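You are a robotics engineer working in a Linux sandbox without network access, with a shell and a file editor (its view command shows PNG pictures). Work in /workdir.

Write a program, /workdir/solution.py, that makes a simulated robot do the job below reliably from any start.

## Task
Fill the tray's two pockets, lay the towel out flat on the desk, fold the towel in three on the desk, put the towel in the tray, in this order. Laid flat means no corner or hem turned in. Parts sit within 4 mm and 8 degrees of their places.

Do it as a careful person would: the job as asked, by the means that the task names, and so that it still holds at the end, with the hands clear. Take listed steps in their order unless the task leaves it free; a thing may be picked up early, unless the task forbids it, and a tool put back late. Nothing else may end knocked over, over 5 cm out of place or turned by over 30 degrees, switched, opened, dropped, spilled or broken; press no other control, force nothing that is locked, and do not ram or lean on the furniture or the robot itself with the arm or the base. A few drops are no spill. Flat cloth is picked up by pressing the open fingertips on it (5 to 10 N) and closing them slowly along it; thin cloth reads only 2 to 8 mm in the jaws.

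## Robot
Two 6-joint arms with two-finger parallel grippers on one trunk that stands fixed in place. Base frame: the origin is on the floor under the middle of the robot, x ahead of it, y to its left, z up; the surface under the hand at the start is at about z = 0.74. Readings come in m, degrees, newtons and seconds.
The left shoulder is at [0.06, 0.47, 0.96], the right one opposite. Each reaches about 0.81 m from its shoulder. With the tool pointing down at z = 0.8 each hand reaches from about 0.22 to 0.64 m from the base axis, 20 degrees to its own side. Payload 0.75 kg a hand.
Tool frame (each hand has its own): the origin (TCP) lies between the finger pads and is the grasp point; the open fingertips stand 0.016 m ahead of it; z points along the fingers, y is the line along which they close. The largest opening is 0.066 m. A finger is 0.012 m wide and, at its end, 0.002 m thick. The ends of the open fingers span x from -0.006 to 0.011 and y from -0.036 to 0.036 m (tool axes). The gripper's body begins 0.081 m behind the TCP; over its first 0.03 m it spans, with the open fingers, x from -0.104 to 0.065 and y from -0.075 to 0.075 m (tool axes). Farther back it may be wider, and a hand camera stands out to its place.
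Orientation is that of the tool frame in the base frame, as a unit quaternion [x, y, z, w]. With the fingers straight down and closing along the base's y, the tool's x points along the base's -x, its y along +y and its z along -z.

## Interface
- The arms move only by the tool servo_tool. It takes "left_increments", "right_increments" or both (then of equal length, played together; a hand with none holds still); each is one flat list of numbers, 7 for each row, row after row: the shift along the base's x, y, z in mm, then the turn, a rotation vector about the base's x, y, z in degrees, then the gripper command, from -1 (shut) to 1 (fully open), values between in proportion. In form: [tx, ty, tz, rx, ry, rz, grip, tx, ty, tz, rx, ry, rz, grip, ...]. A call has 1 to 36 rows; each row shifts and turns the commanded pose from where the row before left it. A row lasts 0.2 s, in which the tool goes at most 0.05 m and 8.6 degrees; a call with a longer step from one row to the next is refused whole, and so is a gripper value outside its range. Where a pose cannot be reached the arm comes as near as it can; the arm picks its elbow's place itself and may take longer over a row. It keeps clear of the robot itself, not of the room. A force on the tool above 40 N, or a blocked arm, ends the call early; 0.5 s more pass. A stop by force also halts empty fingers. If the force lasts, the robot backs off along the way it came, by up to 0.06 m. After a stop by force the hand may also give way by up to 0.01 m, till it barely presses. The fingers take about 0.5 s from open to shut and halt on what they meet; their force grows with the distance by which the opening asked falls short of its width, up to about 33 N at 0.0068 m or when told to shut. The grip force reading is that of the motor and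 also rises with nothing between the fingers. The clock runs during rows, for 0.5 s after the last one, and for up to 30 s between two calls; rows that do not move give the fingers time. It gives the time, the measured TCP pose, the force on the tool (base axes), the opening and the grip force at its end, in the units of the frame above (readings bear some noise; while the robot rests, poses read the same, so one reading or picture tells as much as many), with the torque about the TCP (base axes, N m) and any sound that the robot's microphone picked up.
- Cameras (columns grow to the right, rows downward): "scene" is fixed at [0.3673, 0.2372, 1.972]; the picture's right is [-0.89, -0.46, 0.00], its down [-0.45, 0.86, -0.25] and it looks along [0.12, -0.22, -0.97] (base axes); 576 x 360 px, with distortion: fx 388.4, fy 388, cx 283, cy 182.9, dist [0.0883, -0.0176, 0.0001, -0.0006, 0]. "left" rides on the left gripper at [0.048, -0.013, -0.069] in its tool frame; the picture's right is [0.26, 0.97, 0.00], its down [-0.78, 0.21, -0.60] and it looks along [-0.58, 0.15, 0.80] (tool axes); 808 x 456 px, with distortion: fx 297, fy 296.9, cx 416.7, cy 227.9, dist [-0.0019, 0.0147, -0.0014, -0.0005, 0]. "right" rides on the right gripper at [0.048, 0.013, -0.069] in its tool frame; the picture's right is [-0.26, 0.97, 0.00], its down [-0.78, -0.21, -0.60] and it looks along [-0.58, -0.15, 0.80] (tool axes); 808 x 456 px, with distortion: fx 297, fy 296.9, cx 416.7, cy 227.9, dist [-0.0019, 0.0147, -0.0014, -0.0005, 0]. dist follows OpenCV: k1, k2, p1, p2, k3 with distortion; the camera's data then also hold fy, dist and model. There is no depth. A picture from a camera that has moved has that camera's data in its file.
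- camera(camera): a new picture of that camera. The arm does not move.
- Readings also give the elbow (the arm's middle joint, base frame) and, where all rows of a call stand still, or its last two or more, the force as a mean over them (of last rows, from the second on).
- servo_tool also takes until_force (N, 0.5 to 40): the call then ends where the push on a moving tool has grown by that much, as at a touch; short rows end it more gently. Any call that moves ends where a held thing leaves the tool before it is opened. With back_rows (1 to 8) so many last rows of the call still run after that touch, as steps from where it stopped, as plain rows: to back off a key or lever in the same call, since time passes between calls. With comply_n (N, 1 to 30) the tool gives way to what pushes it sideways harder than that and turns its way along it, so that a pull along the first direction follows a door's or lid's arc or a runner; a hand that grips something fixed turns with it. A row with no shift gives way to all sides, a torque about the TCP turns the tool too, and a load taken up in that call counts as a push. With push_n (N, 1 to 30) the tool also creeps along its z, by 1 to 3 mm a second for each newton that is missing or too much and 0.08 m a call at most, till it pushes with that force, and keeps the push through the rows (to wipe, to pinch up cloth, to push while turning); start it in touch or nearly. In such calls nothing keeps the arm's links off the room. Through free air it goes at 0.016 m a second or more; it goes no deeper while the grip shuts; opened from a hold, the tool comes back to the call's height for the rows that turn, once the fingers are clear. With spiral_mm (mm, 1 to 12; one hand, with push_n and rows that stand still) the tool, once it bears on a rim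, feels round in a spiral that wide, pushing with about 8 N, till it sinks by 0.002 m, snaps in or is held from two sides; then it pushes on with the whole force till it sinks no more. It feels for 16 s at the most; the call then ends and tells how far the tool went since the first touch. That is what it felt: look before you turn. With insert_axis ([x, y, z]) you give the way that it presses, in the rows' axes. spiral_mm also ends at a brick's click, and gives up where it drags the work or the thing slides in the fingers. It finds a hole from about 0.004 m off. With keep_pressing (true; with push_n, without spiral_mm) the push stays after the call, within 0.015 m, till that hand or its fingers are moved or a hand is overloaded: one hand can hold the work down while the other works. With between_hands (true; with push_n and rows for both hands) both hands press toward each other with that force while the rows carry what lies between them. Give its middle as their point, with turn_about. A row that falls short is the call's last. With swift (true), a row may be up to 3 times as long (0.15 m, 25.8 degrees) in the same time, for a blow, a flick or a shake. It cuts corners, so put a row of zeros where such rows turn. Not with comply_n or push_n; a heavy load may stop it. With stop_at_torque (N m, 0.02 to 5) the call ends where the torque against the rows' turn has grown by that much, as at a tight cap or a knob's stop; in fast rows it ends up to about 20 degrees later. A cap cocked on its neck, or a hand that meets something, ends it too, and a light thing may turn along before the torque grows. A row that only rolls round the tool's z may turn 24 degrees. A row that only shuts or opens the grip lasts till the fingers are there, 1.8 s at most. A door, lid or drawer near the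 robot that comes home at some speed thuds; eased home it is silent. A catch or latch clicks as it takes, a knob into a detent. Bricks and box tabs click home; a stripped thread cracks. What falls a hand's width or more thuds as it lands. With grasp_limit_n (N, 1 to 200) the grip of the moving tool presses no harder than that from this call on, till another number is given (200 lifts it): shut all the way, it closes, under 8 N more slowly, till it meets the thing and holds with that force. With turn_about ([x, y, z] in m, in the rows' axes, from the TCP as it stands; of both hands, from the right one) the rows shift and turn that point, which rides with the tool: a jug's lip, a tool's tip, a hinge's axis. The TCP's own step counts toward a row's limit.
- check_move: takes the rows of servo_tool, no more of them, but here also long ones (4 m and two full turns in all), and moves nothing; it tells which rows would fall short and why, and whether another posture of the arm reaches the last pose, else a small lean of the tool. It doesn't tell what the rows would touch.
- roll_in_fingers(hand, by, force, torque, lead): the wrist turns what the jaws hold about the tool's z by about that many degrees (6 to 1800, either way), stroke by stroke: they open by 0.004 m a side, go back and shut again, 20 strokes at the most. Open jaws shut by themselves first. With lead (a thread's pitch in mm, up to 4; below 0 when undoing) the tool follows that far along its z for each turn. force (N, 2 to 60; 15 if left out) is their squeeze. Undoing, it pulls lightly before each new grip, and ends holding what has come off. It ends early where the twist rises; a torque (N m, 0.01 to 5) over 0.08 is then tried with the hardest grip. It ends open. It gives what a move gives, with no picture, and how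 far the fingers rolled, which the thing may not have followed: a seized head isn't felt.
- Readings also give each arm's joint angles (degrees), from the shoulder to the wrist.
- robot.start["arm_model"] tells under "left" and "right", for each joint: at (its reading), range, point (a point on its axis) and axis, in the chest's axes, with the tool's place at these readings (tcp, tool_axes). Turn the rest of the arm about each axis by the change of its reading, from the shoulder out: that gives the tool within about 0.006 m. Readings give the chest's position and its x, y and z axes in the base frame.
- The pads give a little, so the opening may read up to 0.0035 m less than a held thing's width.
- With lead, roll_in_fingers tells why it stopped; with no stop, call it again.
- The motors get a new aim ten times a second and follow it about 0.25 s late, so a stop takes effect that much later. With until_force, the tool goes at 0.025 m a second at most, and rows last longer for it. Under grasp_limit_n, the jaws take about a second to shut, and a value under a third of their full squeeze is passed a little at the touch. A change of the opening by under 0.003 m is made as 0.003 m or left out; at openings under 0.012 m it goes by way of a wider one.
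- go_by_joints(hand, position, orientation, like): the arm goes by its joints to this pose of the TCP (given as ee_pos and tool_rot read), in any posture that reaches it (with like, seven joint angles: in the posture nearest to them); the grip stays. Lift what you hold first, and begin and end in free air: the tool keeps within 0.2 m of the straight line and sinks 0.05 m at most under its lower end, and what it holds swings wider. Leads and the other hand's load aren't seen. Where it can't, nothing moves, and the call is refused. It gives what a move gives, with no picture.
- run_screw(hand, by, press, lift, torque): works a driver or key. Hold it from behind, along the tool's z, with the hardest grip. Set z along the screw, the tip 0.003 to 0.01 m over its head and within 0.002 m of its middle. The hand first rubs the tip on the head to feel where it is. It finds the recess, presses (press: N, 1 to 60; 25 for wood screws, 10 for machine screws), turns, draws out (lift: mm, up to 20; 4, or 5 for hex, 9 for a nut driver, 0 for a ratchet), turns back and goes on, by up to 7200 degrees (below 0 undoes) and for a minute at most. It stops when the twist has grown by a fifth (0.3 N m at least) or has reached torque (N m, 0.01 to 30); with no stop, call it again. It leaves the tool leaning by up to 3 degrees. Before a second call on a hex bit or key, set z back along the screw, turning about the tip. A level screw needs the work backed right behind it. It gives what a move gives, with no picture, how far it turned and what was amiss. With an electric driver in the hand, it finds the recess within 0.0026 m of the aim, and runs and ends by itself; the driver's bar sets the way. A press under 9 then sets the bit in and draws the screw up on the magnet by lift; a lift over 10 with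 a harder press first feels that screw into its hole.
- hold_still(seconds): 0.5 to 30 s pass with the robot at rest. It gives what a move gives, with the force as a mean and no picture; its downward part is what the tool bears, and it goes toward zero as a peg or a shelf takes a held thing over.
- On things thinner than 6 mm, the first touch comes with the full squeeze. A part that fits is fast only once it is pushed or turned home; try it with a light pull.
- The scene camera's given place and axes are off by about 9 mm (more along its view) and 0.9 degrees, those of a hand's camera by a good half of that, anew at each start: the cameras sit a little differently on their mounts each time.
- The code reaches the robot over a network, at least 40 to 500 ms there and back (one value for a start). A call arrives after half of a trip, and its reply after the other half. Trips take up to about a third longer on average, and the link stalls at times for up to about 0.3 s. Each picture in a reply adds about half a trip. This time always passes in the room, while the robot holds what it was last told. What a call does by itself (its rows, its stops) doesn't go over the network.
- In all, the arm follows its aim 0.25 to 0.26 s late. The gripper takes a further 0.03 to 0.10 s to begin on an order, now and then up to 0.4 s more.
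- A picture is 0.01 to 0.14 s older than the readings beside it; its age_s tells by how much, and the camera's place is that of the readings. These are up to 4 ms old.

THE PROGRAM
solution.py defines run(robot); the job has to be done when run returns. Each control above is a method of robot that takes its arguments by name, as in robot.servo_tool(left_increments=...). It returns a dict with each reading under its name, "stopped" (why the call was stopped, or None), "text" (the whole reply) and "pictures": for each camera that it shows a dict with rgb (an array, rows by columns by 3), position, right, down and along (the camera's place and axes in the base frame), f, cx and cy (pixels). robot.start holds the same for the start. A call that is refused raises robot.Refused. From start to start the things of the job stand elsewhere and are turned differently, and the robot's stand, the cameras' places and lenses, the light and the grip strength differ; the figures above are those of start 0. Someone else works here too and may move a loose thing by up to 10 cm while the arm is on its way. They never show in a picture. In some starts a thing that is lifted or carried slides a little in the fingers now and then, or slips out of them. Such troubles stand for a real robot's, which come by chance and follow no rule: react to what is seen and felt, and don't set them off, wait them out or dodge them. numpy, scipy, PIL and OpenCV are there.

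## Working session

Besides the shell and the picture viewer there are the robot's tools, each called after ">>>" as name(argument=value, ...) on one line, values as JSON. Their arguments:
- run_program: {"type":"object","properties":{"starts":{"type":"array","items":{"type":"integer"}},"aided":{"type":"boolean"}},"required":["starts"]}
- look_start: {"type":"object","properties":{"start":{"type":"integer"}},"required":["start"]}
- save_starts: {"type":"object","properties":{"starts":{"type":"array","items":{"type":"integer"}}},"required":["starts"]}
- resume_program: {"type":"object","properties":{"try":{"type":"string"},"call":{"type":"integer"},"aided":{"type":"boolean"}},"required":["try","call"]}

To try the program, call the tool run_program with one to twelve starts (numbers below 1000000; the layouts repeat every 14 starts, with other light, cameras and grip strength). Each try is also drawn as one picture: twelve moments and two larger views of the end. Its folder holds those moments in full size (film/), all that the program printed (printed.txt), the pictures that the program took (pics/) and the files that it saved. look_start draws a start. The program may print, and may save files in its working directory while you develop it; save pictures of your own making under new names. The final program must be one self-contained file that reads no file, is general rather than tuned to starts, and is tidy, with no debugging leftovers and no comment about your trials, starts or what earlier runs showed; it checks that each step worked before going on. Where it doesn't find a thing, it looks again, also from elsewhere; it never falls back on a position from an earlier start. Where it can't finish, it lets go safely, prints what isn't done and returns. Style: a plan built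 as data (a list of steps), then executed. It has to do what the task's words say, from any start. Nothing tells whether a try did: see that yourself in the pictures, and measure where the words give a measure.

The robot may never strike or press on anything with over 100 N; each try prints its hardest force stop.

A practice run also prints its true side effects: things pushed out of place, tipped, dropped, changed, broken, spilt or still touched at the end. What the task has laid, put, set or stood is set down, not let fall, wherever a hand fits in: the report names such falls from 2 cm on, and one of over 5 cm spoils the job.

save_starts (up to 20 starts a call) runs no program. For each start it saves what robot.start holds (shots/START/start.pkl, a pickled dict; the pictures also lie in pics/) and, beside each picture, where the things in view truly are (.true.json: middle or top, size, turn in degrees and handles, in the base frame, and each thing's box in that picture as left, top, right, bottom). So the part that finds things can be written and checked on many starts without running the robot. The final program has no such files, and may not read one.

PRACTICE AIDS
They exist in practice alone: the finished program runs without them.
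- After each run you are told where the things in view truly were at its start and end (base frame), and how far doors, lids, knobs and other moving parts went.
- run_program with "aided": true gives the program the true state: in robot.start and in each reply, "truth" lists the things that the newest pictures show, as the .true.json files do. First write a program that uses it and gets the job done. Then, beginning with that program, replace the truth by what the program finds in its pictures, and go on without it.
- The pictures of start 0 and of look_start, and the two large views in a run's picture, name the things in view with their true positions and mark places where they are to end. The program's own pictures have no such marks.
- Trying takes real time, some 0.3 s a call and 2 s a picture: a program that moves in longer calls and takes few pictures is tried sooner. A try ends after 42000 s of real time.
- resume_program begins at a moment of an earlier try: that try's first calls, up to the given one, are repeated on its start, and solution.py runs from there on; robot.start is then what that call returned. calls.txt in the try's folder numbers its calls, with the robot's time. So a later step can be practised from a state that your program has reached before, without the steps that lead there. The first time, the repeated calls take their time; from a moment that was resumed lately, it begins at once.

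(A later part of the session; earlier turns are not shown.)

View /workdir/dev/v1.png

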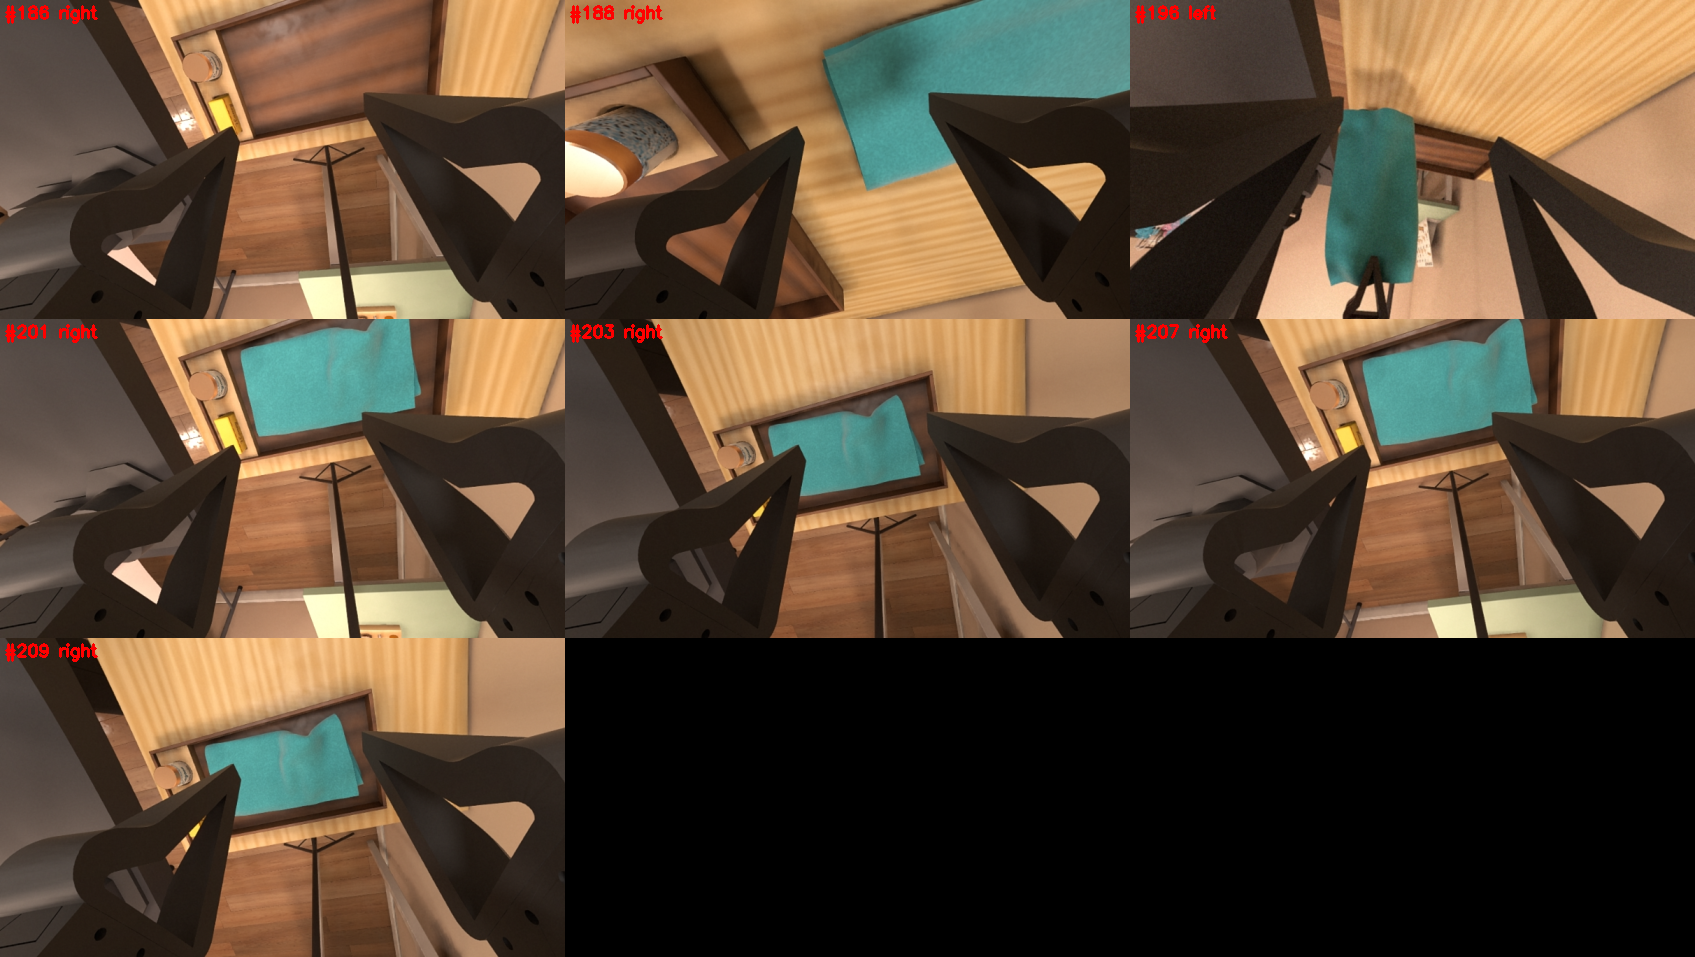

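View /workdir/dev/v2.png

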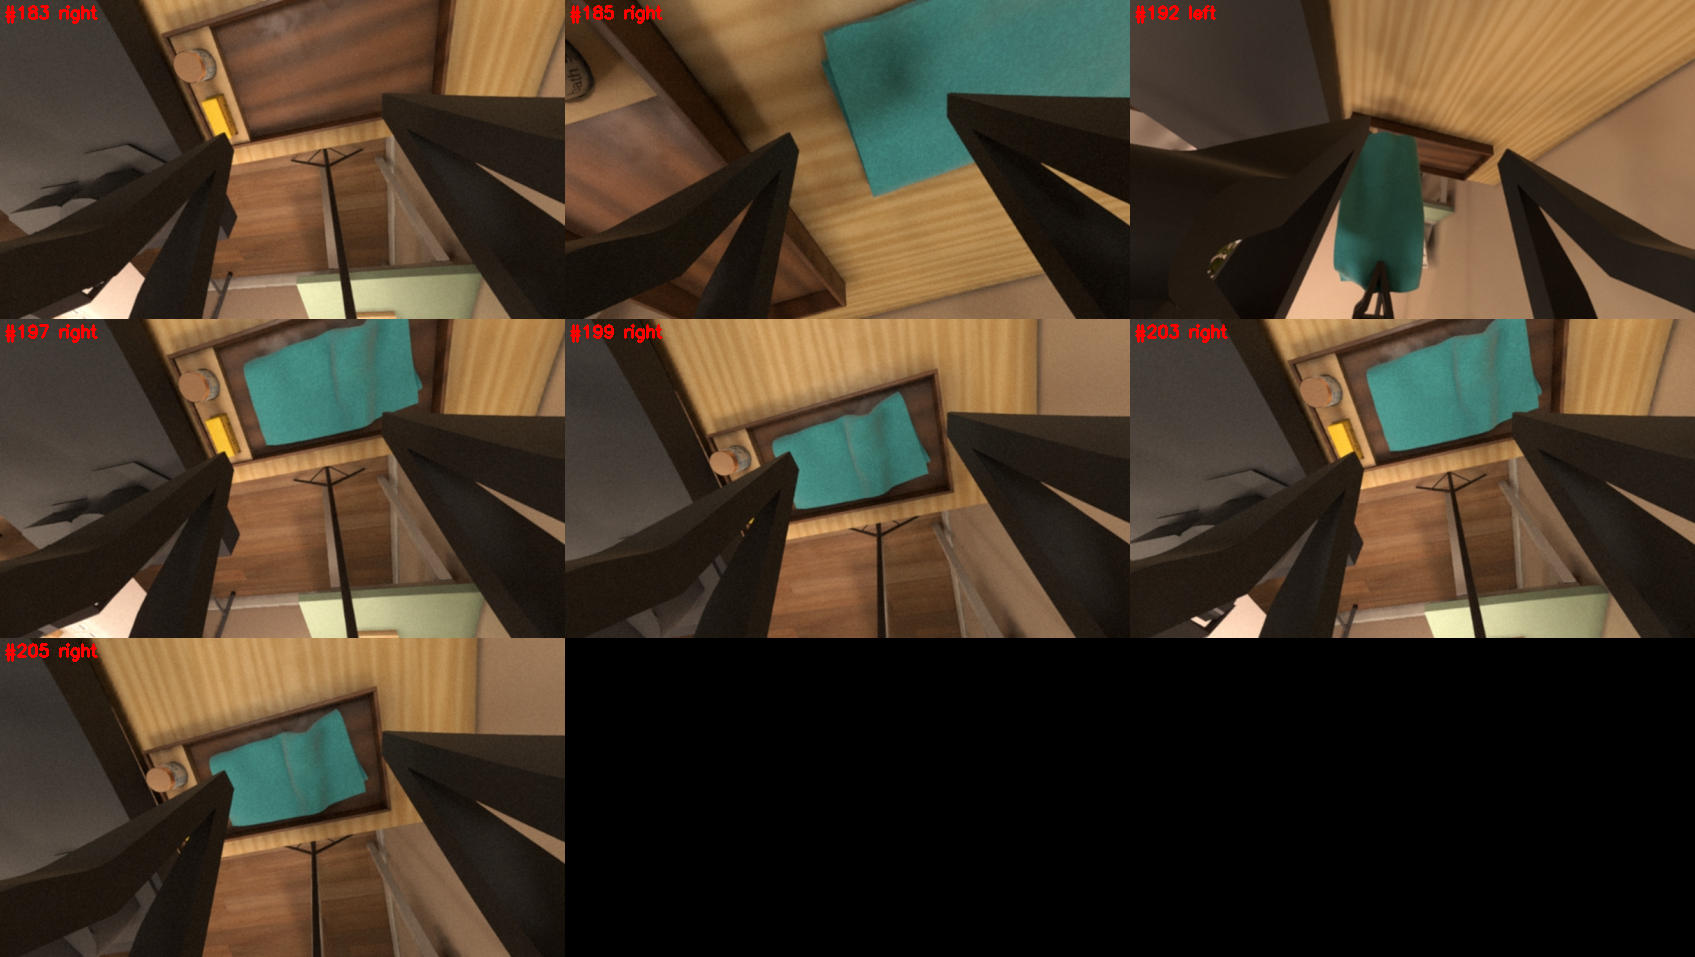

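```bash
cd /workdir && cp solution.py dev/final_034.py && cp -r dev/src dev/src_034 && ls dev/*.py | tr '\n' ' '; echo; cat dev/mk.py; cat dev/dbg.py; for f in dev/x[0-9]*.py; do echo "--- $f"; head -30 $f; done | head -150
```

```text
dev/S.py dev/cc.py dev/cl.py dev/dbg.py dev/ds.py dev/e1.py dev/e2.py dev/e3.py dev/e4.py dev/e5.py dev/e6.py dev/e7.py dev/ed19.py dev/ed19b.py dev/final_022.py dev/final_034.py dev/first.py dev/fit.py dev/fit3.py dev/fit4.py dev/fitv.py dev/fr.py dev/gm.py dev/hl.py dev/lg.py dev/lib0.py dev/lv.py dev/mk.py dev/mock.py dev/mock2.py dev/mock3.py dev/mont.py dev/om.py dev/om2.py dev/ov.py dev/pairs.py dev/pc.py dev/pm.py dev/reach2.py dev/reach3.py dev/resumed.py dev/rp.py dev/runmock.py dev/sm.py dev/stages.py dev/sub.py dev/t1.py dev/t100.py dev/t101.py dev/t102.py dev/t103.py dev/t104.py dev/t105.py dev/t106.py dev/t107.py dev/t108.py dev/t2.py dev/t20.py dev/t21.py dev/t22.py dev/t23.py dev/t24.py dev/t25.py dev/t26.py dev/t27.py dev/t28.py dev/t29.py dev/t3.py dev/t30.py dev/t31.py dev/t32.py dev/t4.py dev/t40.py dev/t41.py dev/t42.py dev/t5.py dev/t50.py dev/t51.py dev/t52.py dev/t53.py dev/t54.py dev/t55.py dev/t6.py dev/t7.py dev/t8.py dev/t80.py dev/t81.py dev/t82.py dev/t90.py dev/t91.py dev/t92.py dev/t93.py dev/t94.py dev/t95.py dev/t96.py dev/t97.py dev/t98.py dev/t99.py dev/trays.py dev/unused.py dev/x1.py dev/x2.py dev/x3.py dev/x4.py dev/x5.py dev/x6.py dev/x7.py dev/x8.py dev/x_unlock.py 
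import glob,sys
def source():
    return ''.join(open(f).read() for f in sorted(glob.glob('/workdir/dev/src/[a-z]_*.py')))
def build():
    open('/workdir/dev/S.py','w').write(source())
if __name__=='__main__':
    build()
    if len(sys.argv)>1:
        extra=''.join(open('/workdir/dev/'+f).read() for f in sys.argv[1:] if f!='final')
        open('/workdir/solution.py','w').write(source()+extra)
        compile(source()+extra,'solution.py','exec')


# ======================= development wrapper (not part of the final program)
import pickle, traceback, time as _time, copy as _copy, os as _os
np.set_printoptions(precision=3, suppress=True, linewidth=200)
_log = open('log.txt', 'w')
class D: limit = 900; calls = []; views = []; truth = []; t = 0.0; depth = 0; rig = None; reading = None; stack = []
def print(*a): _log.write('%6.1f #%d ' % (D.t, len(D.calls)) + ' ' * D.depth + ' '.join(str(x) for x in a) + '\n'); _log.flush()
class Recorder:
    def __init__(s, robot): s.robot = robot; s.start = robot.start; s.Refused = robot.Refused
    def call(s, name, kw):
        if D.t > D.limit: raise RuntimeError('time limit')
        try: r = getattr(s.robot, name)(**kw)
        except s.Refused as e: print('REFUSED', e); D.calls.append((name, kw, 'refused')); raise
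        keep = {k: v for k, v in r.items() if k not in ('pictures', 'text')}
        keep['pictures'] = {n: {k: v for k, v in p.items() if k != 'rgb'} for n, p in r.get('pictures', {}).items()}
        D.calls.append((name, kw, keep)); D.t = r.get('time', D.t) or D.t
        if name == 'camera': D.truth = r.get('truth') or []
        else: D.reading = r
        if r.get('stopped'): print('STOPPED', r['stopped'])
        elif 'short' in r.get('text', ''): t = r['text']; i = t.find('short'); print('SHORT', t[max(i - 60, 0):i + 120].replace('\n', ' | '))
        return r
    def servo_tool(s, **kw): return s.call('servo_tool', kw)
    def camera(s, **kw): return s.call('camera', kw)
    def hold_still(s, **kw): return s.call('hold_still', kw)
    def go_by_joints(s, **kw): print('UNLOCK'); return s.call('go_by_joints', kw)
def true(name): return next((t for t in D.truth if name in t['name']), None)
def brief(x):
    if isinstance(x, Part): return x.name
    if isinstance(x, View): return x.name
    if isinstance(x, (Rig, Outline)): return ''
    if isinstance(x, Placing): return 'P(%s tilt %.1f yaw %.1f sup %.2f)' % ((1000 * x.point).round(1), x.tilt, heading(x.axes[:, 0]), x.support)
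    if isinstance(x, (tuple, list)): return '(' + ', '.join(brief(y) for y in x[:6]) + ')'
    if isinstance(x, dict): return '{' + ', '.join(brief(k) + ':' + brief(y) for k, y in x.items()) + '}'
    if isinstance(x, np.ndarray): return str(x) if x.size < 13 else 'arr'
    if isinstance(x, float): return '%.3f' % x
    return str(x).replace('\n', '')[:160]
def trace(name, after=None, enter=False):
    if name not in globals(): return
    f = globals()[name]
    def g(*a, **k):
        if enter: print('>', name, *map(brief, a))
        D.depth += 1; D.stack.append(name); t0 = _time.process_time()
        try: r = f(*a, **k)
        finally: D.depth -= 1; D.stack.pop()
        if not enter or r is not None or after: print('<', name, *([] if enter else map(brief, a)), '=', brief(r), after(r, *a) if after else '', '' if enter else '[%.1fs]' % (_time.process_time() - t0))
        return r
    globals()[name] = g
    for st in PLAN:
        if st.action is f: st.action = g
def part_truth(r, rig, part, *a):
    t = true(part.name); T = true('gift tray')
    if t is None: return 'not in view'
    s = 'TRUE %s tilt %s yaw %s' % ((1000 * np.array(t['centre'])).round(), t['tilt'], t['yaw'])
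    if T and t['centre'][1] < -0.2: s += ' pocket off %s' % (1000 * ((np.array(t['centre'][:2]) - T['centre'][:2]) @ turn(0, 0, T['yaw'] + 90)[:2, :2] - part.pocket)).round(1)
    return s
def tray_truth(r, rig, *a):
    T = true('gift tray'); return 'tray %s desk %s TRUE %s' % (rig.model.tray, rig.model.desk, T and (T['centre'], T['yaw']))
def towel_truth(*a):
    t = true('towel')
    return t and 'TOWEL open %s top %s %s' % (t['lies_open'], t['top_z'], np.array(t['own_corners']).round(3).tolist())
_look = Rig.look
def look(rig, name):
    v = _look(rig, name); m = rig.model
    D.views.append(dict(call=len(D.calls), name=name, width=v.width, state=m.state.copy(), cov=m.cov.astype(np.float32), gain=dict(m.gain), mount=m.mount, stack=list(D.stack),
                        arms={h: (a.pose.copy(), a.joints.copy(), a.jaw, a.width) for h, a in rig.arms.items()}, parts={p.name: (q.point, q.axes) for p, q in rig.parts.items()}))
    return v
Rig.look = look
_settle = Rig.settle
def settle(rig, hand, pose, *a):
    n = len(D.calls); _settle(rig, hand, pose, *a); e = rig.arms[hand].measured - pose
    print('settle', len(D.calls) - n, (1000 * e[:3]).round(1), e[3:].round(1))
Rig.settle = settle
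for n in ('bring', 'insert', 'find', 'pick', 'set_down', 'stand_up', 'free_hands'): trace(n, enter=True)
trace('survey', tray_truth, True); trace('sight', part_truth); trace('refit_tray', tray_truth)
trace('regard_grip', lambda r, rig, part, grip: 'room %s ' % brief(in_room(rig.arms['right'].tool, r[0])) + 'est off %s ' % (1000 * (rig.model.to_tray(in_room(rig.arms['right'].tool, r[0]).point) - part.pocket)).round(1) + part_truth(r, rig, part))
def outline_text(o):
    if not o.found: return 'none'
    L, W, st = o.measures(); b = o.box()
    return 'area %.2f c %s L %s W %s stray %.0f guess %.0f flat %s corners %s' % (o.area / TOWEL_LENGTH / TOWEL_WIDTH, o.centre, (1000 * L).round(), (1000 * W).round(), 1000 * st, 1000 * o.guesswork, o.is_flat,
        ' '.join('(%.0f,%.0f a%.0f b%.0f)' % (*(1000 * c.point), c.angle, 1000 * c.bluntness) for e in b.values() for c in e.values()))
_oinit = Outline.__init__
def oinit(o, model, views, *a):
    _oinit(o, model, views, *a)
    if 'find' in D.stack: return
    print('outline', [v.name for v in views], outline_text(o)); print('   ', towel_truth())
    best = np.zeros(MAP.xy.shape[:2]); im = np.zeros(MAP.xy.shape[:2] + (3,), np.float32)
    for v in views:
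        rgb, seen = from_above(v, MAP, o.z); w = seen / norm(MAP.points(o.z) - v.camera.place) ** 3 * (v.camera.place[2] - o.z)
        im[w > best] = rgb[w > best]; best = np.maximum(best, w)
    im = np.clip(im, 0, 255).astype(np.uint8)[..., ::-1].copy()
    for p in o.rim[::3]: i = np.round(MAP.index(p)).astype(int); im[i[0], i[1]] = (255, 255, 255)
    t = true('towel')
    for k, c in enumerate(t['own_corners'] if t else []):
        i = MAP.index(c); cv2.circle(im, (int(round(i[1])), int(round(i[0]))), 2, (0, 0, 255) if c[2] < 0.755 else (255, 0, 255), -1)
    D.pic = ('o%03d_%s.png' % (len(D.calls), (D.stack or ['x'])[0]), im); cv2.imwrite(*D.pic)
Outline.__init__ = oinit
def after_shut(r, rig, pinches):
    name, im = D.pic
    for hand, p in pinches.items():
        a = axes_of(p.pose)
        for s in (-1, 1):
            e = [MAP.index(p.pose[:3] + a @ vec(x, s * p.opening / 2, 0.0155)) for x in (0, 0.01)]
            cv2.line(im, *[(int(round(i[1])), int(round(i[0]))) for i in e], (0, 255, 255), 1)
    cv2.imwrite(name, im)
    return ' '.join('%s w %.1f' % (h, 1000 * rig.arms[h].width) for h in pinches)
_shut = shut_on_cloth
def shut_on_cloth(rig, pinches):
    for h, p in pinches.items(): print('pressed', h, rig.arms[h].pose, 'deeper %.1f' % (1000 * (p.pose - rig.arms[h].pose)[2]), 'miss', (1000 * (rig.arms[h].measured - rig.arms[h].pose)[:3]).round(1), 'F', D.reading[h + '_ft_force'])
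    r = _shut(rig, pinches); print('shut', r, after_shut(r, rig, pinches), 'span %.3f' % span_of(rig)); return r
def with_look(name, cams):
    f = globals()[name]
    def g(rig, *a, **k):
        r = f(rig, *a, **k)
        for c in cams: rig.look(c)
        print('after', name, brief(r), towel_truth(), {h: (x.measured[:3].round(3).tolist(), x.width) for h, x in rig.arms.items()})
        return r
    globals()[name] = g
for n in ('take_corner', 'take_tail', 'take_neighbour', 'spread', 'flatten', 'fold_near_third', 'fold_far_third', 'check_folds', 'stow', 'fetch', 'take_body', 'lay_aside', 'lay_away', 'lay_toward'): trace(n, enter=True)
_run = run
def run(robot):
    try: _run(Recorder(robot))
    except Exception: print(traceback.format_exc())
    st = {k: v for k, v in robot.start.items() if k != 'pictures'}
    pickle.dump(dict(calls=D.calls, views=D.views, start=st), open('log.pkl', 'wb'))
--- dev/x1.py
import re
def run(robot):
    rig = Rig(robot); rig.park(); out = []
    r = robot.hold_still(seconds=0.5)
    p0, R0 = vec(*r['left_ee_pos']), quaternion_axes(r['left_tool_rot'])
    for y in (0.0, 0.2, 0.33, 0.47):
      for x in (0.19, 0.22, 0.25, 0.28):
        for yaw in (-120, -90, -60, -30, 0, 30, 60, 90):
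            for lean in ((0, 0), (-15, 0), (15, -15)):
                R = axes_of(vec(0, 0, 0, yaw, *lean)); p = vec(x + 0.05, y, 0.97)
                rows = [*(1000 * (p - p0)), *rotvec(R @ R0.T), 1, -50, 0, 0, 0, 0, 0, 1, 0, 0, -220, 0, 0, 0, 1]
                try: t = robot.check_move(left_increments=[float(v) for v in rows])['text']
                except Exception as e: t = 'EXC ' + str(e)
                out.append((x, y, yaw, lean, t))
    pickle.dump(out, open('chk.pkl', 'wb'))
--- dev/x2.py
import random as _r
_v = _r.SystemRandom().choice([dict(roll=12, turn=-90), dict(roll=12, turn=90), dict(roll=3, turn=-90)])
STOW.update(_v); print('STOW', STOW)
_go = Rig.go
def go(rig, ways, *a, **k):
    _go(rig, ways, *a, **k)
    if D.stack[-1:] == ['stow'] and rig.arms['right'].jaw == 0 and 'right' in ways:
        rig.look('left'); rig.look('right'); rig.look('scene'); print('stow at', rig.arms['right'].pose, 'w %.1f' % (1000 * rig.arms['right'].width), towel_truth())
Rig.go = go
_stow = stow
def stow2(rig):
    old = PARKED['left']; PARKED['left'] = leaning((0.47, 0.2, 0.92), -90, 40)
    try: _stow(rig)
    finally: PARKED['left'] = old
    print('tray rim', rig.model.to_tray(rig.towel.rim).min(0), rig.model.to_tray(rig.towel.rim).max(0))
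    for part in (JAR, SOAP): print('seated', is_seated(rig, part, sight(rig, part, rig.towel.views[0])))
for st in PLAN:
    if st.action is _stow: st.action = stow2
def lenient(f):
    def g(rig):
        try: f(rig)
        except Trouble as e:
            if 'askew' not in str(e): raise
            print('IGNORED', e)
    return g
for st in PLAN:
    if st.aim.startswith('fold'): st.action = lenient(st.action)
--- dev/x3.py
_draw = draw
def draw(rig, lines, step=0.045, rest=0):
    _draw(rig, lines, step, rest)
    if D.stack[-1:] == ['take_neighbour'] and rest or D.stack[-1:] == ['stow']:
        rig.look('scene'); print('held at', {h: (a.measured[:3].round(3).tolist(), a.width) for h, a in rig.arms.items()}, towel_truth())
trace('hanging_offsets'); trace('stretch', lambda r, rig: 'asked %.3f F %s %s w %.1f %.1f' % (rig.arms['left'].pose[1] - rig.arms['right'].pose[1], rig.arms['left'].force, rig.arms['right'].force, 1000 * rig.arms['left'].width, 1000 * rig.arms['right'].width))
trace('lies_in_tray', lambda r, rig: 'rim %s %s TRUE %s' % (rig.model.to_tray(rig.towel.rim).min(0), rig.model.to_tray(rig.towel.rim).max(0), (np.array(true('towel')['corners'])[:, :2] - true('gift tray')['centre'][:2]).round(3).tolist()) if true('towel') and rig.towel.found else '')
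--- dev/x4.py
_draw = draw
def draw(rig, lines, step=0.045, rest=0):
    _draw(rig, lines, step, rest)
    if D.stack[-1:] == ['take_neighbour'] and rest:
        rig.look('scene'); print('held at', {h: (a.measured[:3].round(3).tolist(), a.width) for h, a in rig.arms.items()}, towel_truth())
def sil_text(r, rig, hand):
    cv2.imwrite('s%03d_%s.png' % (len(D.calls), hand), 255 * r.astype(np.uint8)); t = true('towel'); p = rig.arms[hand].tool[0]
    return 'L %.3f w %.1f hand %s ' % (SHEET.xs[r.any(1)].max(initial=0), 1000 * rig.arms[hand].width, p) + (t and 'corners-hand %s' % (np.array(t['own_corners']) - p).round(3).tolist() or '')
trace('silhouette', sil_text)
trace('hanging_offsets'); trace('stretch', lambda r, rig: 'asked %.3f F %s %s w %.1f %.1f' % (rig.arms['left'].pose[1] - rig.arms['right'].pose[1], rig.arms['left'].force, rig.arms['right'].force, 1000 * rig.arms['left'].width, 1000 * rig.arms['right'].width))
trace('lies_in_tray', lambda r, rig: 'rim %s %s TRUE %s' % (rig.model.to_tray(rig.towel.rim).min(0), rig.model.to_tray(rig.towel.rim).max(0), (np.array(true('towel')['corners'])[:, :2] - true('gift tray')['centre'][:2]).round(3).tolist()) if true('towel') and rig.towel.found else '')
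--- dev/x5.py
_uf = Outline.upper_flap
def upper_flap(s, y):
    r = _uf(s, y); print('UPPER', r, towel_truth()); return r
Outline.upper_flap = upper_flap
def sil_text(r, rig, hand):
    cv2.imwrite('s%03d_%s.png' % (len(D.calls), hand), 255 * r.astype(np.uint8)); t = true('towel'); p = rig.arms[hand].tool[0]
    return 'L %.3f w %.1f hand %s ' % (SHEET.xs[r.any(1)].max(initial=0), 1000 * rig.arms[hand].width, p) + (t and 'corners-hand %s' % (np.array(t['own_corners']) - p).round(3).tolist() or '')
trace('silhouette', sil_text)
trace('hanging_offsets'); trace('stretch', lambda r, rig: 'asked %.3f F %s %s w %.1f %.1f' % (rig.arms['left'].pose[1] - rig.arms['right'].pose[1], rig.arms['left'].force, rig.arms['right'].force, 1000 * rig.arms['left'].width, 1000 * rig.arms['right'].width))
trace('lies_in_tray', lambda r, rig: 'rim %s %s TRUE %s' % (rig.model.to_tray(rig.towel.rim).min(0), rig.model.to_tray(rig.towel.rim).max(0), (np.array(true('towel')['corners'])[:, :2] - true('gift tray')['centre'][:2]).round(3).tolist()) if true('towel') and rig.towel.found else '')
--- dev/x6.py

trace('rake', enter=True)
_bear = Rig.bear
def bear(rig, ways, *a):
    _bear(rig, ways, *a)
    if 'rake' in D.stack: print('bear', {h: (rig.arms[h].pose[:3], (1000 * (rig.arms[h].measured - rig.arms[h].pose)[:3]).round(1), rig.arms[h].force) for h in ways})
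Rig.bear = bear
del PLAN[3:]
_run2 = run
def run(robot): _run2(Resumed(robot))
--- dev/x7.py

trace('rake', enter=True); trace('hand_over', enter=True)
del PLAN[5:]
D.limit = 800
_play = Rig.play
def play(rig, paths, touching):
    if not hasattr(D, 'slips'):
        rng = np.random.default_rng(int(1e7 * abs(rig.robot.start['left_ee_pos'][0] + rig.robot.start['right_ee_pos'][1])))
        D.slips = [rng.integers(3, 55), rng.integers(50, 110)]; print('SLIPS', D.slips)
    for hand, path in paths.items():
        arm = rig.arms[hand]
        if D.slips and arm.jaw == 0 and arm.width > 0.02 and not touching and 'free_hands' not in D.stack and 'pick' not in D.stack:
            last = arm.pose
            for k, point in enumerate(path):
                D.slips[0] -= norm(point[:3] - last[:3]) > 0.004; last = point
                if D.slips[0] <= 0:
                    D.slips.pop(0); path = [p.copy() for p in path[:k + 3]]
                    for p in path[k:]: p[6] = min(arm.width + 0.008, OPEN)
                    print('FORCED SLIP', hand, D.stack, path[k][:3])
                    _play(rig, {hand: path}, False)
                    arm.jaw = arm.width; arm.resume()
                    raise Halt('the held thing left the tool (forced)')
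    _play(rig, paths, touching)
Rig.play = play
--- dev/x8.py
D.limit = 420
```

```bash
cd /workdir && cat dev/src/d_rig.py; cat dev/src/c_towel_sight.py
```

```text
# ---------------------------------------------------------------- moving

OPEN = 0.066
ROW_SHIFT, ROW_TURN, CALL_ROWS = 0.0495, 8.5, 36
JOINT_PLAY = vec(0.2, 0.45, 0.32, 0.06, 0.02, 0.17)
HAND_CORNERS = np.array([(x, y, -0.081) for x in (-0.104, 0.065) for y in (-0.04, 0.04)]
                        + [(0, -0.075, -0.081), (0, 0.075, -0.081), (0.068, 0, -0.06)])
FINGERTIP = vec(0.005, 0, 0.0155)
FACING = {hand: -90 * SIDE[hand] for hand in HANDS}
PARKED = {hand: vec(0.26, 0.48 * SIDE[hand], 1.08, 0, -12, 0) for hand in HANDS}
TRAVEL_Z = 0.9
STRAIGHT_ELBOW = 12.0


class Halt(Trouble):
    """The robot ended a move early."""


def leaning(point, yaw, lean=0.0, roll=0.0):
    """The pose whose fingers lean toward the side that the hand's camera looks to, and roll along the jaws."""
    return vec(*point, yaw, *(lean * toward(yaw) + roll * toward(yaw + 90)))


def outward(hand, point, lean=0.0):
    """The pose of a hand that points away from its shoulder."""
    return leaning(point, bearing_of(hand, point), lean)


def moved(pose, x=0.0, y=0.0, z=0.0):
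    return pose + vec(x, y, z, 0, 0, 0)


def is_clear(hand, pose, jaw):
    """Whether the hand keeps off the desk and off the robot's own platform and shoulder."""
    axes = axes_of(pose)
    body = pose[:3] + HAND_CORNERS @ axes.T
    fingers = [np.linspace((tip, side * (jaw / 2 + 0.003), 0.016), (root, side * (jaw / 2 + 0.04), -0.075), 12)
               for tip, root in ((-0.006, -0.02), (0.011, 0.03)) for side in (-1, 1)]
    points = np.r_[body, pose[:3] + np.concatenate(fingers) @ axes.T]
    on_platform = (points[:, 0] < PLATFORM_END + 0.018) & (points[:, 2] < PLATFORM_Z + 0.008)
    on_shoulder = (norm(points[:, :2] - SHOULDER[hand][:2]) < 0.105) & (points[:, 2] < 0.94)
    return body[:, 2].min() > DESK_Z + 0.008 and not np.any(on_platform | on_shoulder)


def limited(v, length):
    return v * min(1.0, length / max(norm(v), 1e-9))


@dataclass
class Leg:
    """A straight piece of a hand's way, which takes at least so many rows; None keeps what was."""
    pose: np.ndarray = None
    jaw: float = None
    rows: int = 1


class Arm:
    """Turns true poses into rows. Friction keeps each joint a fixed play behind its aim, so the rows lead by that."""

    def __init__(self, hand, model, reading):
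        self.hand, self.model, self.jaw = hand, model, OPEN
        self.read(reading)
        self.resume()

    def read(self, reading):
        self.joints = inverse(self.hand, vec(*reading[self.hand + '_ee_pos']),
                              quaternion_axes(reading[self.hand + '_tool_rot']))
        self.width, self.force = reading[self.hand + '_gripper_width'], vec(*reading[self.hand + '_ft_force'])
        self.is_locked = reading[self.hand + '_joint angles'][3] < STRAIGHT_ELBOW

    @property
    def tool(self):
        return self.model.tool(self.hand, self.joints)

    @property
    def measured(self):
        return pose_of(self.hand, *self.tool)

    def reaches(self, pose, jaw=OPEN):
        q = self.model.joints(self.hand, pose)
        return (self.model.wrist_span(self.hand, pose) < WORKING_SPAN and q[1] < 69 and 15 < q[4] < 120
                and np.all(np.abs(q) < 170) and is_clear(self.hand, pose, jaw))

    def reaching(self, pose):
        """A pose with as much more lean away from the shoulder as the arm needs to get there with ease."""
        bearing = bearing_of(self.hand, pose)
        for lean in range(88):
            leant = vec(*pose[:3], bearing + wrap(pose[3] - bearing), *(pose[4:] + lean * toward(bearing)))
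            if self.model.wrist_span(self.hand, leant) < EASY_SPAN:
                break
        return leant

    def anchor(self):
        """Counts further rows from where the joints are, so that the next move makes up what the last one missed."""
        self.aim = self.joints
        self.command = forward(self.hand, self.joints + JOINT_PLAY * self.slack)

    def resume(self):
        """Goes on from where the hand has come to rest."""
        self.pose, self.slack = self.measured, np.zeros(6)
        self.jaw = min(self.width, OPEN) if self.jaw else 0.0
        self.anchor()

    def row(self, pose, jaw):
        joints = self.model.joints(self.hand, pose)
        self.slack = np.clip(self.slack + (joints - self.aim) / 0.06, -1, 1)
        self.aim, self.pose, self.jaw = joints, pose, jaw
        point, axes = forward(self.hand, joints + JOINT_PLAY * self.slack)
        shift = limited(point - self.command[0], ROW_SHIFT)
        rotation = limited(rotvec(axes @ self.command[1].T), ROW_TURN)
        self.command = (self.command[0] + shift, turn(*rotation) @ self.command[1])
        return [float(value) for value in (*(1000 * shift), *rotation, np.clip(2 * jaw / OPEN - 1, -1, 1))]


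class Rig:
    """The robot in true coordinates, with what has been seen of the loose things."""

    def __init__(self, robot):
        self.robot, self.model = robot, Model(robot.start)
        self.arms = {hand: Arm(hand, self.model, robot.start) for hand in HANDS}
        self.parts, self.order, self.searches = {}, [JAR, SOAP], Counter()
        self.towel, self.skews, self.let_go_at, self.hang = None, dict.fromkeys(HANDS, 0), None, TOWEL_LENGTH
        self.time = robot.start['time']

    def look(self, name):
        picture = self.robot.camera(camera=name)['pictures'][name]
        if name in HANDS:
            return self.model.view(name, picture, self.arms[name].joints, self.arms[name].width)
        return self.model.view(name, picture)

    def go(self, ways, step=0.045, touching=False):
        """Moves hands along their ways, leg by leg together; touching tells that they end pressed on something."""
        ways = {hand: [leg if isinstance(leg, Leg) else Leg(leg) for leg in (way if isinstance(way, list) else [way])]
                for hand, way in ways.items()}
        paths = {hand: [vec(*self.arms[hand].pose, self.arms[hand].jaw)] for hand in ways}
        for legs in zip(*ways.values()):
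            goals = [vec(*(path[-1][:6] if leg.pose is None else leg.pose), path[-1][6] if leg.jaw is None else leg.jaw)
                     for leg, path in zip(legs, paths.values())]
            count = max(max(leg.rows, norm((goal - path[-1])[:3]) / step, norm((goal - path[-1])[3:6]) / 7.5)
                        for leg, goal, path in zip(legs, goals, paths.values()))
            for goal, path in zip(goals, paths.values()):
                path.extend(np.linspace(path[-1], goal, int(np.ceil(count - 1e-6)) + 1)[1:])
        for first in range(1, len(next(iter(paths.values()))), CALL_ROWS):
            self.play({hand: path[first:first + CALL_ROWS] for hand, path in paths.items()}, touching)

    def play(self, paths, touching):
        rows = {hand + '_increments': sum((self.arms[hand].row(point[:6], point[6]) for point in path), [])
                for hand, path in paths.items()}
        try:
            reading = self.robot.servo_tool(**rows)
        except self.robot.Refused as refusal:
            reading = dict(self.robot.hold_still(seconds=0.5), stopped=str(refusal))
        self.time = reading['time']
        for hand, arm in self.arms.items():
            arm.read(reading)
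            if hand in paths and (reading['stopped'] or norm(arm.tool[0] - arm.pose[:3]) > 0.035):
                arm.resume()
            elif hand in paths and not touching:
                arm.anchor()
        locked = [hand for hand in paths if self.arms[hand].is_locked]
        for hand in locked:
            self.unlock(hand)
        if reading['stopped'] or locked:
            raise Halt(reading['stopped'] or 'an arm was overstretched')

    def unlock(self, hand):
        """Bends an elbow that has swung through its straight place, from where no row brings it back."""
        arm = self.arms[hand]
        x, y, z = arm.tool[0] - vec(*(0.08 * toward(bearing_of(hand, arm.pose))), 0)
        joints = self.model.joints(hand, arm.reaching(outward(hand, (x, y, max(z, TRAVEL_Z)))))
        point, axes = forward(hand, joints)
        try:
            arm.read(self.robot.go_by_joints(hand=hand, position=point.tolist(), like=np.insert(joints, 2, 0).tolist(),
                                             orientation=Rotation.from_matrix(axes).as_quat().tolist()))
        except self.robot.Refused as refusal:
            raise Halt(str(refusal)) from None
        arm.resume()

    def bear(self, ways, step=0.045):
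        """A move onto something, which may as well end early at the robot's force limit."""
        try:
            self.go(ways, step, touching=True)
        except Halt as halt:
            if 'force' not in str(halt):
                raise

    def settle(self, hand, pose, within=0.0008):
        """Repeats a small move until the hand has got there."""
        for _ in range(4):
            miss = self.arms[hand].measured - pose
            if norm(miss[:3]) < within and norm(miss[3:]) < 900 * within:
                break
            self.go({hand: Leg(pose, rows=2)})

    def travel(self, goals, jaw=None):
        """Takes empty hands to poses by a way that is well above everything on the desk."""
        ways = {}
        for hand, goal in goals.items():
            start, reaching = self.arms[hand].pose, self.arms[hand].reaching
            height = TRAVEL_Z * (norm(goal[:2] - start[:2]) > 0.03 or abs(goal[3] - start[3]) > 30)
            if norm(goal - start) > 1e-6 or jaw not in (None, self.arms[hand].jaw):
                above = [reaching(moved(pose, z=height - pose[2])) if pose[2] < height else pose for pose in (start, goal)]
                ways[hand] = [above[0], Leg(above[1], jaw), goal]
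        if ways:
            self.go(ways)

    def park(self, hands=HANDS):
        self.travel({hand: PARKED[hand] for hand in hands}, OPEN)


# ---------------------------------------------------------------- the survey

def covered(rig, view, *placings):
    """The pixels of a view in which loose things may hide edges of desk and tray."""
    mask = cv2.dilate((towel_evidence(view) > 0.5).astype(np.uint8), np.ones((9, 9), np.uint8))
    for part, placing in (*rig.parts.items(), *placings):
        corners = view.camera.project(placing.corners(part)).clip(-2000, 3000).astype(np.int32)
        cv2.fillConvexPoly(mask, cv2.convexHull(corners), 1)
        cv2.polylines(mask, [cv2.convexHull(corners)], True, 1, 13)
    return mask


def locate_tray(rig):
    """Finds the tray afresh, if need be with the right hand's camera; returns the scene camera's view."""
    rig.park()
    scene = rig.look('scene')
    tray = rough_tray(scene)
    for y in (-0.3, -0.4, -0.15):
        if tray is None:
            rig.travel({'right': leaning((0.42, y, 1.13), -90, -8)}, OPEN)
            tray = rough_tray(rig.look('right'))
    if tray is None:
        raise Trouble('the tray is not to be seen')
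    rig.model.assume('tray', tray)
    return scene


def calibrate(rig, views):
    """Fits one hand's views in turn; if too few agree, the first has misled, and another one begins."""
    model = rig.model
    for view in views[:3]:
        model.fit_fingers(view)
    state, cov = model.state.copy(), model.cov.copy()
    for first in range(len(views)):
        if sum(model.fit_room(view, covered(rig, view)) for view in views[first:] + views[:first]) >= 4:
            return
        model.state, model.cov = state.copy(), cov.copy()
    raise Trouble('the edges of desk and tray do not fit the hands\' pictures')


def survey(rig):
    """Finds desk and tray, and calibrates both arms and all cameras on their edges."""
    model = rig.model
    scene = locate_tray(rig)
    model.assume('desk', rough_desk(scene, model.over_tray(ROOM.xy, 0.02)))
    model.fit_room(scene, covered(rig, scene))
    x, y, _ = model.tray
    stations = [(leaning((0.30, 0.30, 1.05), -10, -15), leaning((0.36, -0.12, 1.0), 85, 12)),
                (PARKED['left'], leaning((x - 0.15, y, 1.02), 0, -10)),
                (leaning((0.38, 0.42, 0.95), -100), leaning((x - 0.02, y + 0.05, 0.95), -90)),
                (leaning((0.45, 0.12, 0.97), -100, 10), leaning((x - 0.15, y + 0.03, 0.9), 0)),
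                (leaning((0.33, 0.18, 0.95), 20), leaning((x - 0.13, y - 0.02, 0.88), 90))]
    views = {hand: [] for hand in HANDS}
    for poses in stations:
        rig.go(dict(zip(HANDS, poses)))
        for hand in HANDS:
            views[hand].append(rig.look(hand))
    calibrate(rig, views['right'][1:] + views['right'][:1])
    calibrate(rig, views['left'])


# ---------------------------------------------------------------- seeing the towel

TOWEL_LENGTH, TOWEL_WIDTH, CLOTH = 0.415, 0.277, 0.006
MAP = Grid((0.13, -0.56), (0.9, 0.56), 0.002)
NEAR, FAR = -1, 1


@dataclass
class Corner:
    """A tip of the outline, the two sides that run from it, and how far it falls short of their crossing."""
    point: np.ndarray
    inward: np.ndarray
    sides: np.ndarray
    bluntness: float

    @property
    def angle(self):
        return abs(wrap(heading(self.sides[0]) - heading(self.sides[1])))

    @property
    def is_clean(self):
        return abs(self.angle - 90) < 11 and self.bluntness < 0.0105

    def side_toward(self, point):
        return self.sides[np.argmax(self.sides @ (point - self.point))]


class Outline:
    """The towel seen from above, from several views of which the nearest counts most."""

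    def __init__(self, model, views, z=DESK_Z + CLOTH / 2):
        self.views, self.z = views, z
        points, votes = MAP.points(z), 0.0
        for view in views:
            vote = np.round(sample(towel_evidence(view) * (1 - view.hidden), view.camera.project(points)))
            weight = (view.camera.place[2] - z) / norm(points - view.camera.place) ** 3
            votes = votes + weight * np.where(vote < 0, -3, vote)
        votes[~model.on_desk(MAP.xy, -0.005)] = -1
        seen = ndimage.binary_opening(votes > 0, np.ones((2, 2)))
        unseen, nearest = ndimage.distance_transform_edt(~seen & (votes >= 0), return_indices=True)
        patches = ndimage.label(seen[tuple(nearest)])[0]
        self.mask = ndimage.binary_fill_holes(patches == 1 + np.argmax(np.bincount(patches[seen], minlength=2)[1:]))
        self.area = self.mask.sum() * MAP.cell ** 2
        self.rim = np.zeros((0, 2))
        if np.sum(seen & self.mask) > 250:
            cells = max(cv2.findContours(self.mask.astype(np.uint8), cv2.RETR_EXTERNAL, cv2.CHAIN_APPROX_NONE)[0], key=len)
            loop = MAP.low + MAP.cell * ndimage.gaussian_filter1d(cells[:, 0, ::-1].astype(float), 1, axis=0, mode='wrap')
            length = np.r_[0, np.cumsum(norm(np.diff(loop, axis=0)))]
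            self.rim = np.transpose([np.interp(np.arange(0, length[-1], MAP.cell), length, values) for values in loop.T])
            self.centre = MAP.xy[self.mask].mean(0)
            self.guesswork = MAP.cell * MAP.value(unseen, self.rim).max()

    @property
    def found(self):
        return len(self.rim) > 0

    def corner(self, merit):
        """The corner at that point of the rim which has the highest merit."""
        rim = np.roll(self.rim, -np.argmax(merit), axis=0)
        runs = np.array([rim.take(sense * np.arange(12, 44), axis=0, mode='wrap') for sense in (1, -1)])
        sides = unit(runs[:, 16:].mean(1) - runs[:, :16].mean(1))
        normals = sides[:, ::-1] * vec(-1, 1)
        crossing = np.linalg.lstsq(normals, np.sum(normals * runs.mean(1), 1), rcond=None)[0]
        return Corner(rim[0], unit(runs[:, :12].mean((0, 1)) - rim[0]), sides, norm(rim - crossing).min())

    def tips(self, merit, apart):
        """The corners at all points of the rim that have the highest merit within some distance, the best first."""
        peaks = np.flatnonzero(merit == ndimage.maximum_filter1d(merit, 2 * round(apart / MAP.cell) + 1, mode='wrap'))
        return [self.corner(np.arange(len(merit)) == peak) for peak in peaks[np.argsort(-merit[peaks])]]

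    def box(self):
        """The four corners by end (NEAR or FAR) and hand."""
        ahead = toward(wrap(cv2.minAreaRect(self.rim.astype(np.float32))[2], 90))
        return {end: {hand: self.corner(self.rim @ (end * ahead + SIDE[hand] * across(ahead))) for hand in HANDS}
                for end in (NEAR, FAR)}

    def measures(self):
        """The lengths of both sides and of both ends, and how far the rim strays from the box's four lines."""
        box = self.box()
        loop = np.array([box[end][hand].point for end, hand in ((NEAR, 'left'), (FAR, 'left'), (FAR, 'right'), (NEAR, 'right'))])
        edges = np.roll(loop, -1, axis=0) - loop
        offsets = np.sum((self.rim[:, None] - loop) * unit(edges)[:, ::-1] * vec(-1, 1), -1)
        return norm(edges)[::2], norm(edges)[1::2], np.abs(offsets).min(1).max()

    def short_end(self):
        """The middle of the narrow end that lies more to the right and ahead, and the way inward from there."""
        middle, size, angle = cv2.minAreaRect(self.rim.astype(np.float32))
        along = toward(angle + 90 * (size[1] > size[0]))
        inward = along * np.sign(along @ toward(135))
        return middle - max(size) / 2 * inward, inward

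    def is_oblong(self, lengths, widths, strays):
        """Whether it is a straight-sided oblong with measures in the given ranges."""
        length, width, stray = self.measures()
        return stray < strays and all(low < value < high for values, (low, high) in ((length, lengths), (width, widths))
                                      for value in values)

    @property
    def is_flat(self):
        return (self.is_oblong(TOWEL_LENGTH + vec(-0.015, 0.013), TOWEL_WIDTH + vec(-0.0155, 0.012), 0.0115)
                and all(corner.is_clean for end in self.box().values() for corner in end.values()))

    def upper_flap(self, y):
        """Of two flaps that point at the robot on both sides of y, the side of that whose hem runs on over the other."""
        columns = np.abs(MAP.ys - y) < 0.09
        front = ndimage.gaussian_filter1d(MAP.xs[self.mask[:, columns].argmax(0)], 1.5)
        deepest = 8 + np.argmax(2 * front[8:-8] - front[:-16] - front[16:])
        notch, run = vec(front[deepest], MAP.ys[columns][deepest]), np.arange(0.008, 0.07, MAP.cell)[:, None]
        lightness = np.log(from_above(self.views[0], MAP, self.z)[0][..., 1] + 10)
        furrows = np.clip(ndimage.gaussian_laplace(lightness, 1.4), -0.015, 0.015)
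        furrows *= ndimage.binary_erosion(self.mask, iterations=3)

        def plainest_hem(side):
            return max(MAP.value(furrows, notch + vec(x, 0) + run * toward(-SIDE[side] * angle)).mean()
                       for angle in range(36, 81, 3) for x in np.linspace(-0.008, 0.008, 9))
        return max(HANDS, key=plainest_hem)
```

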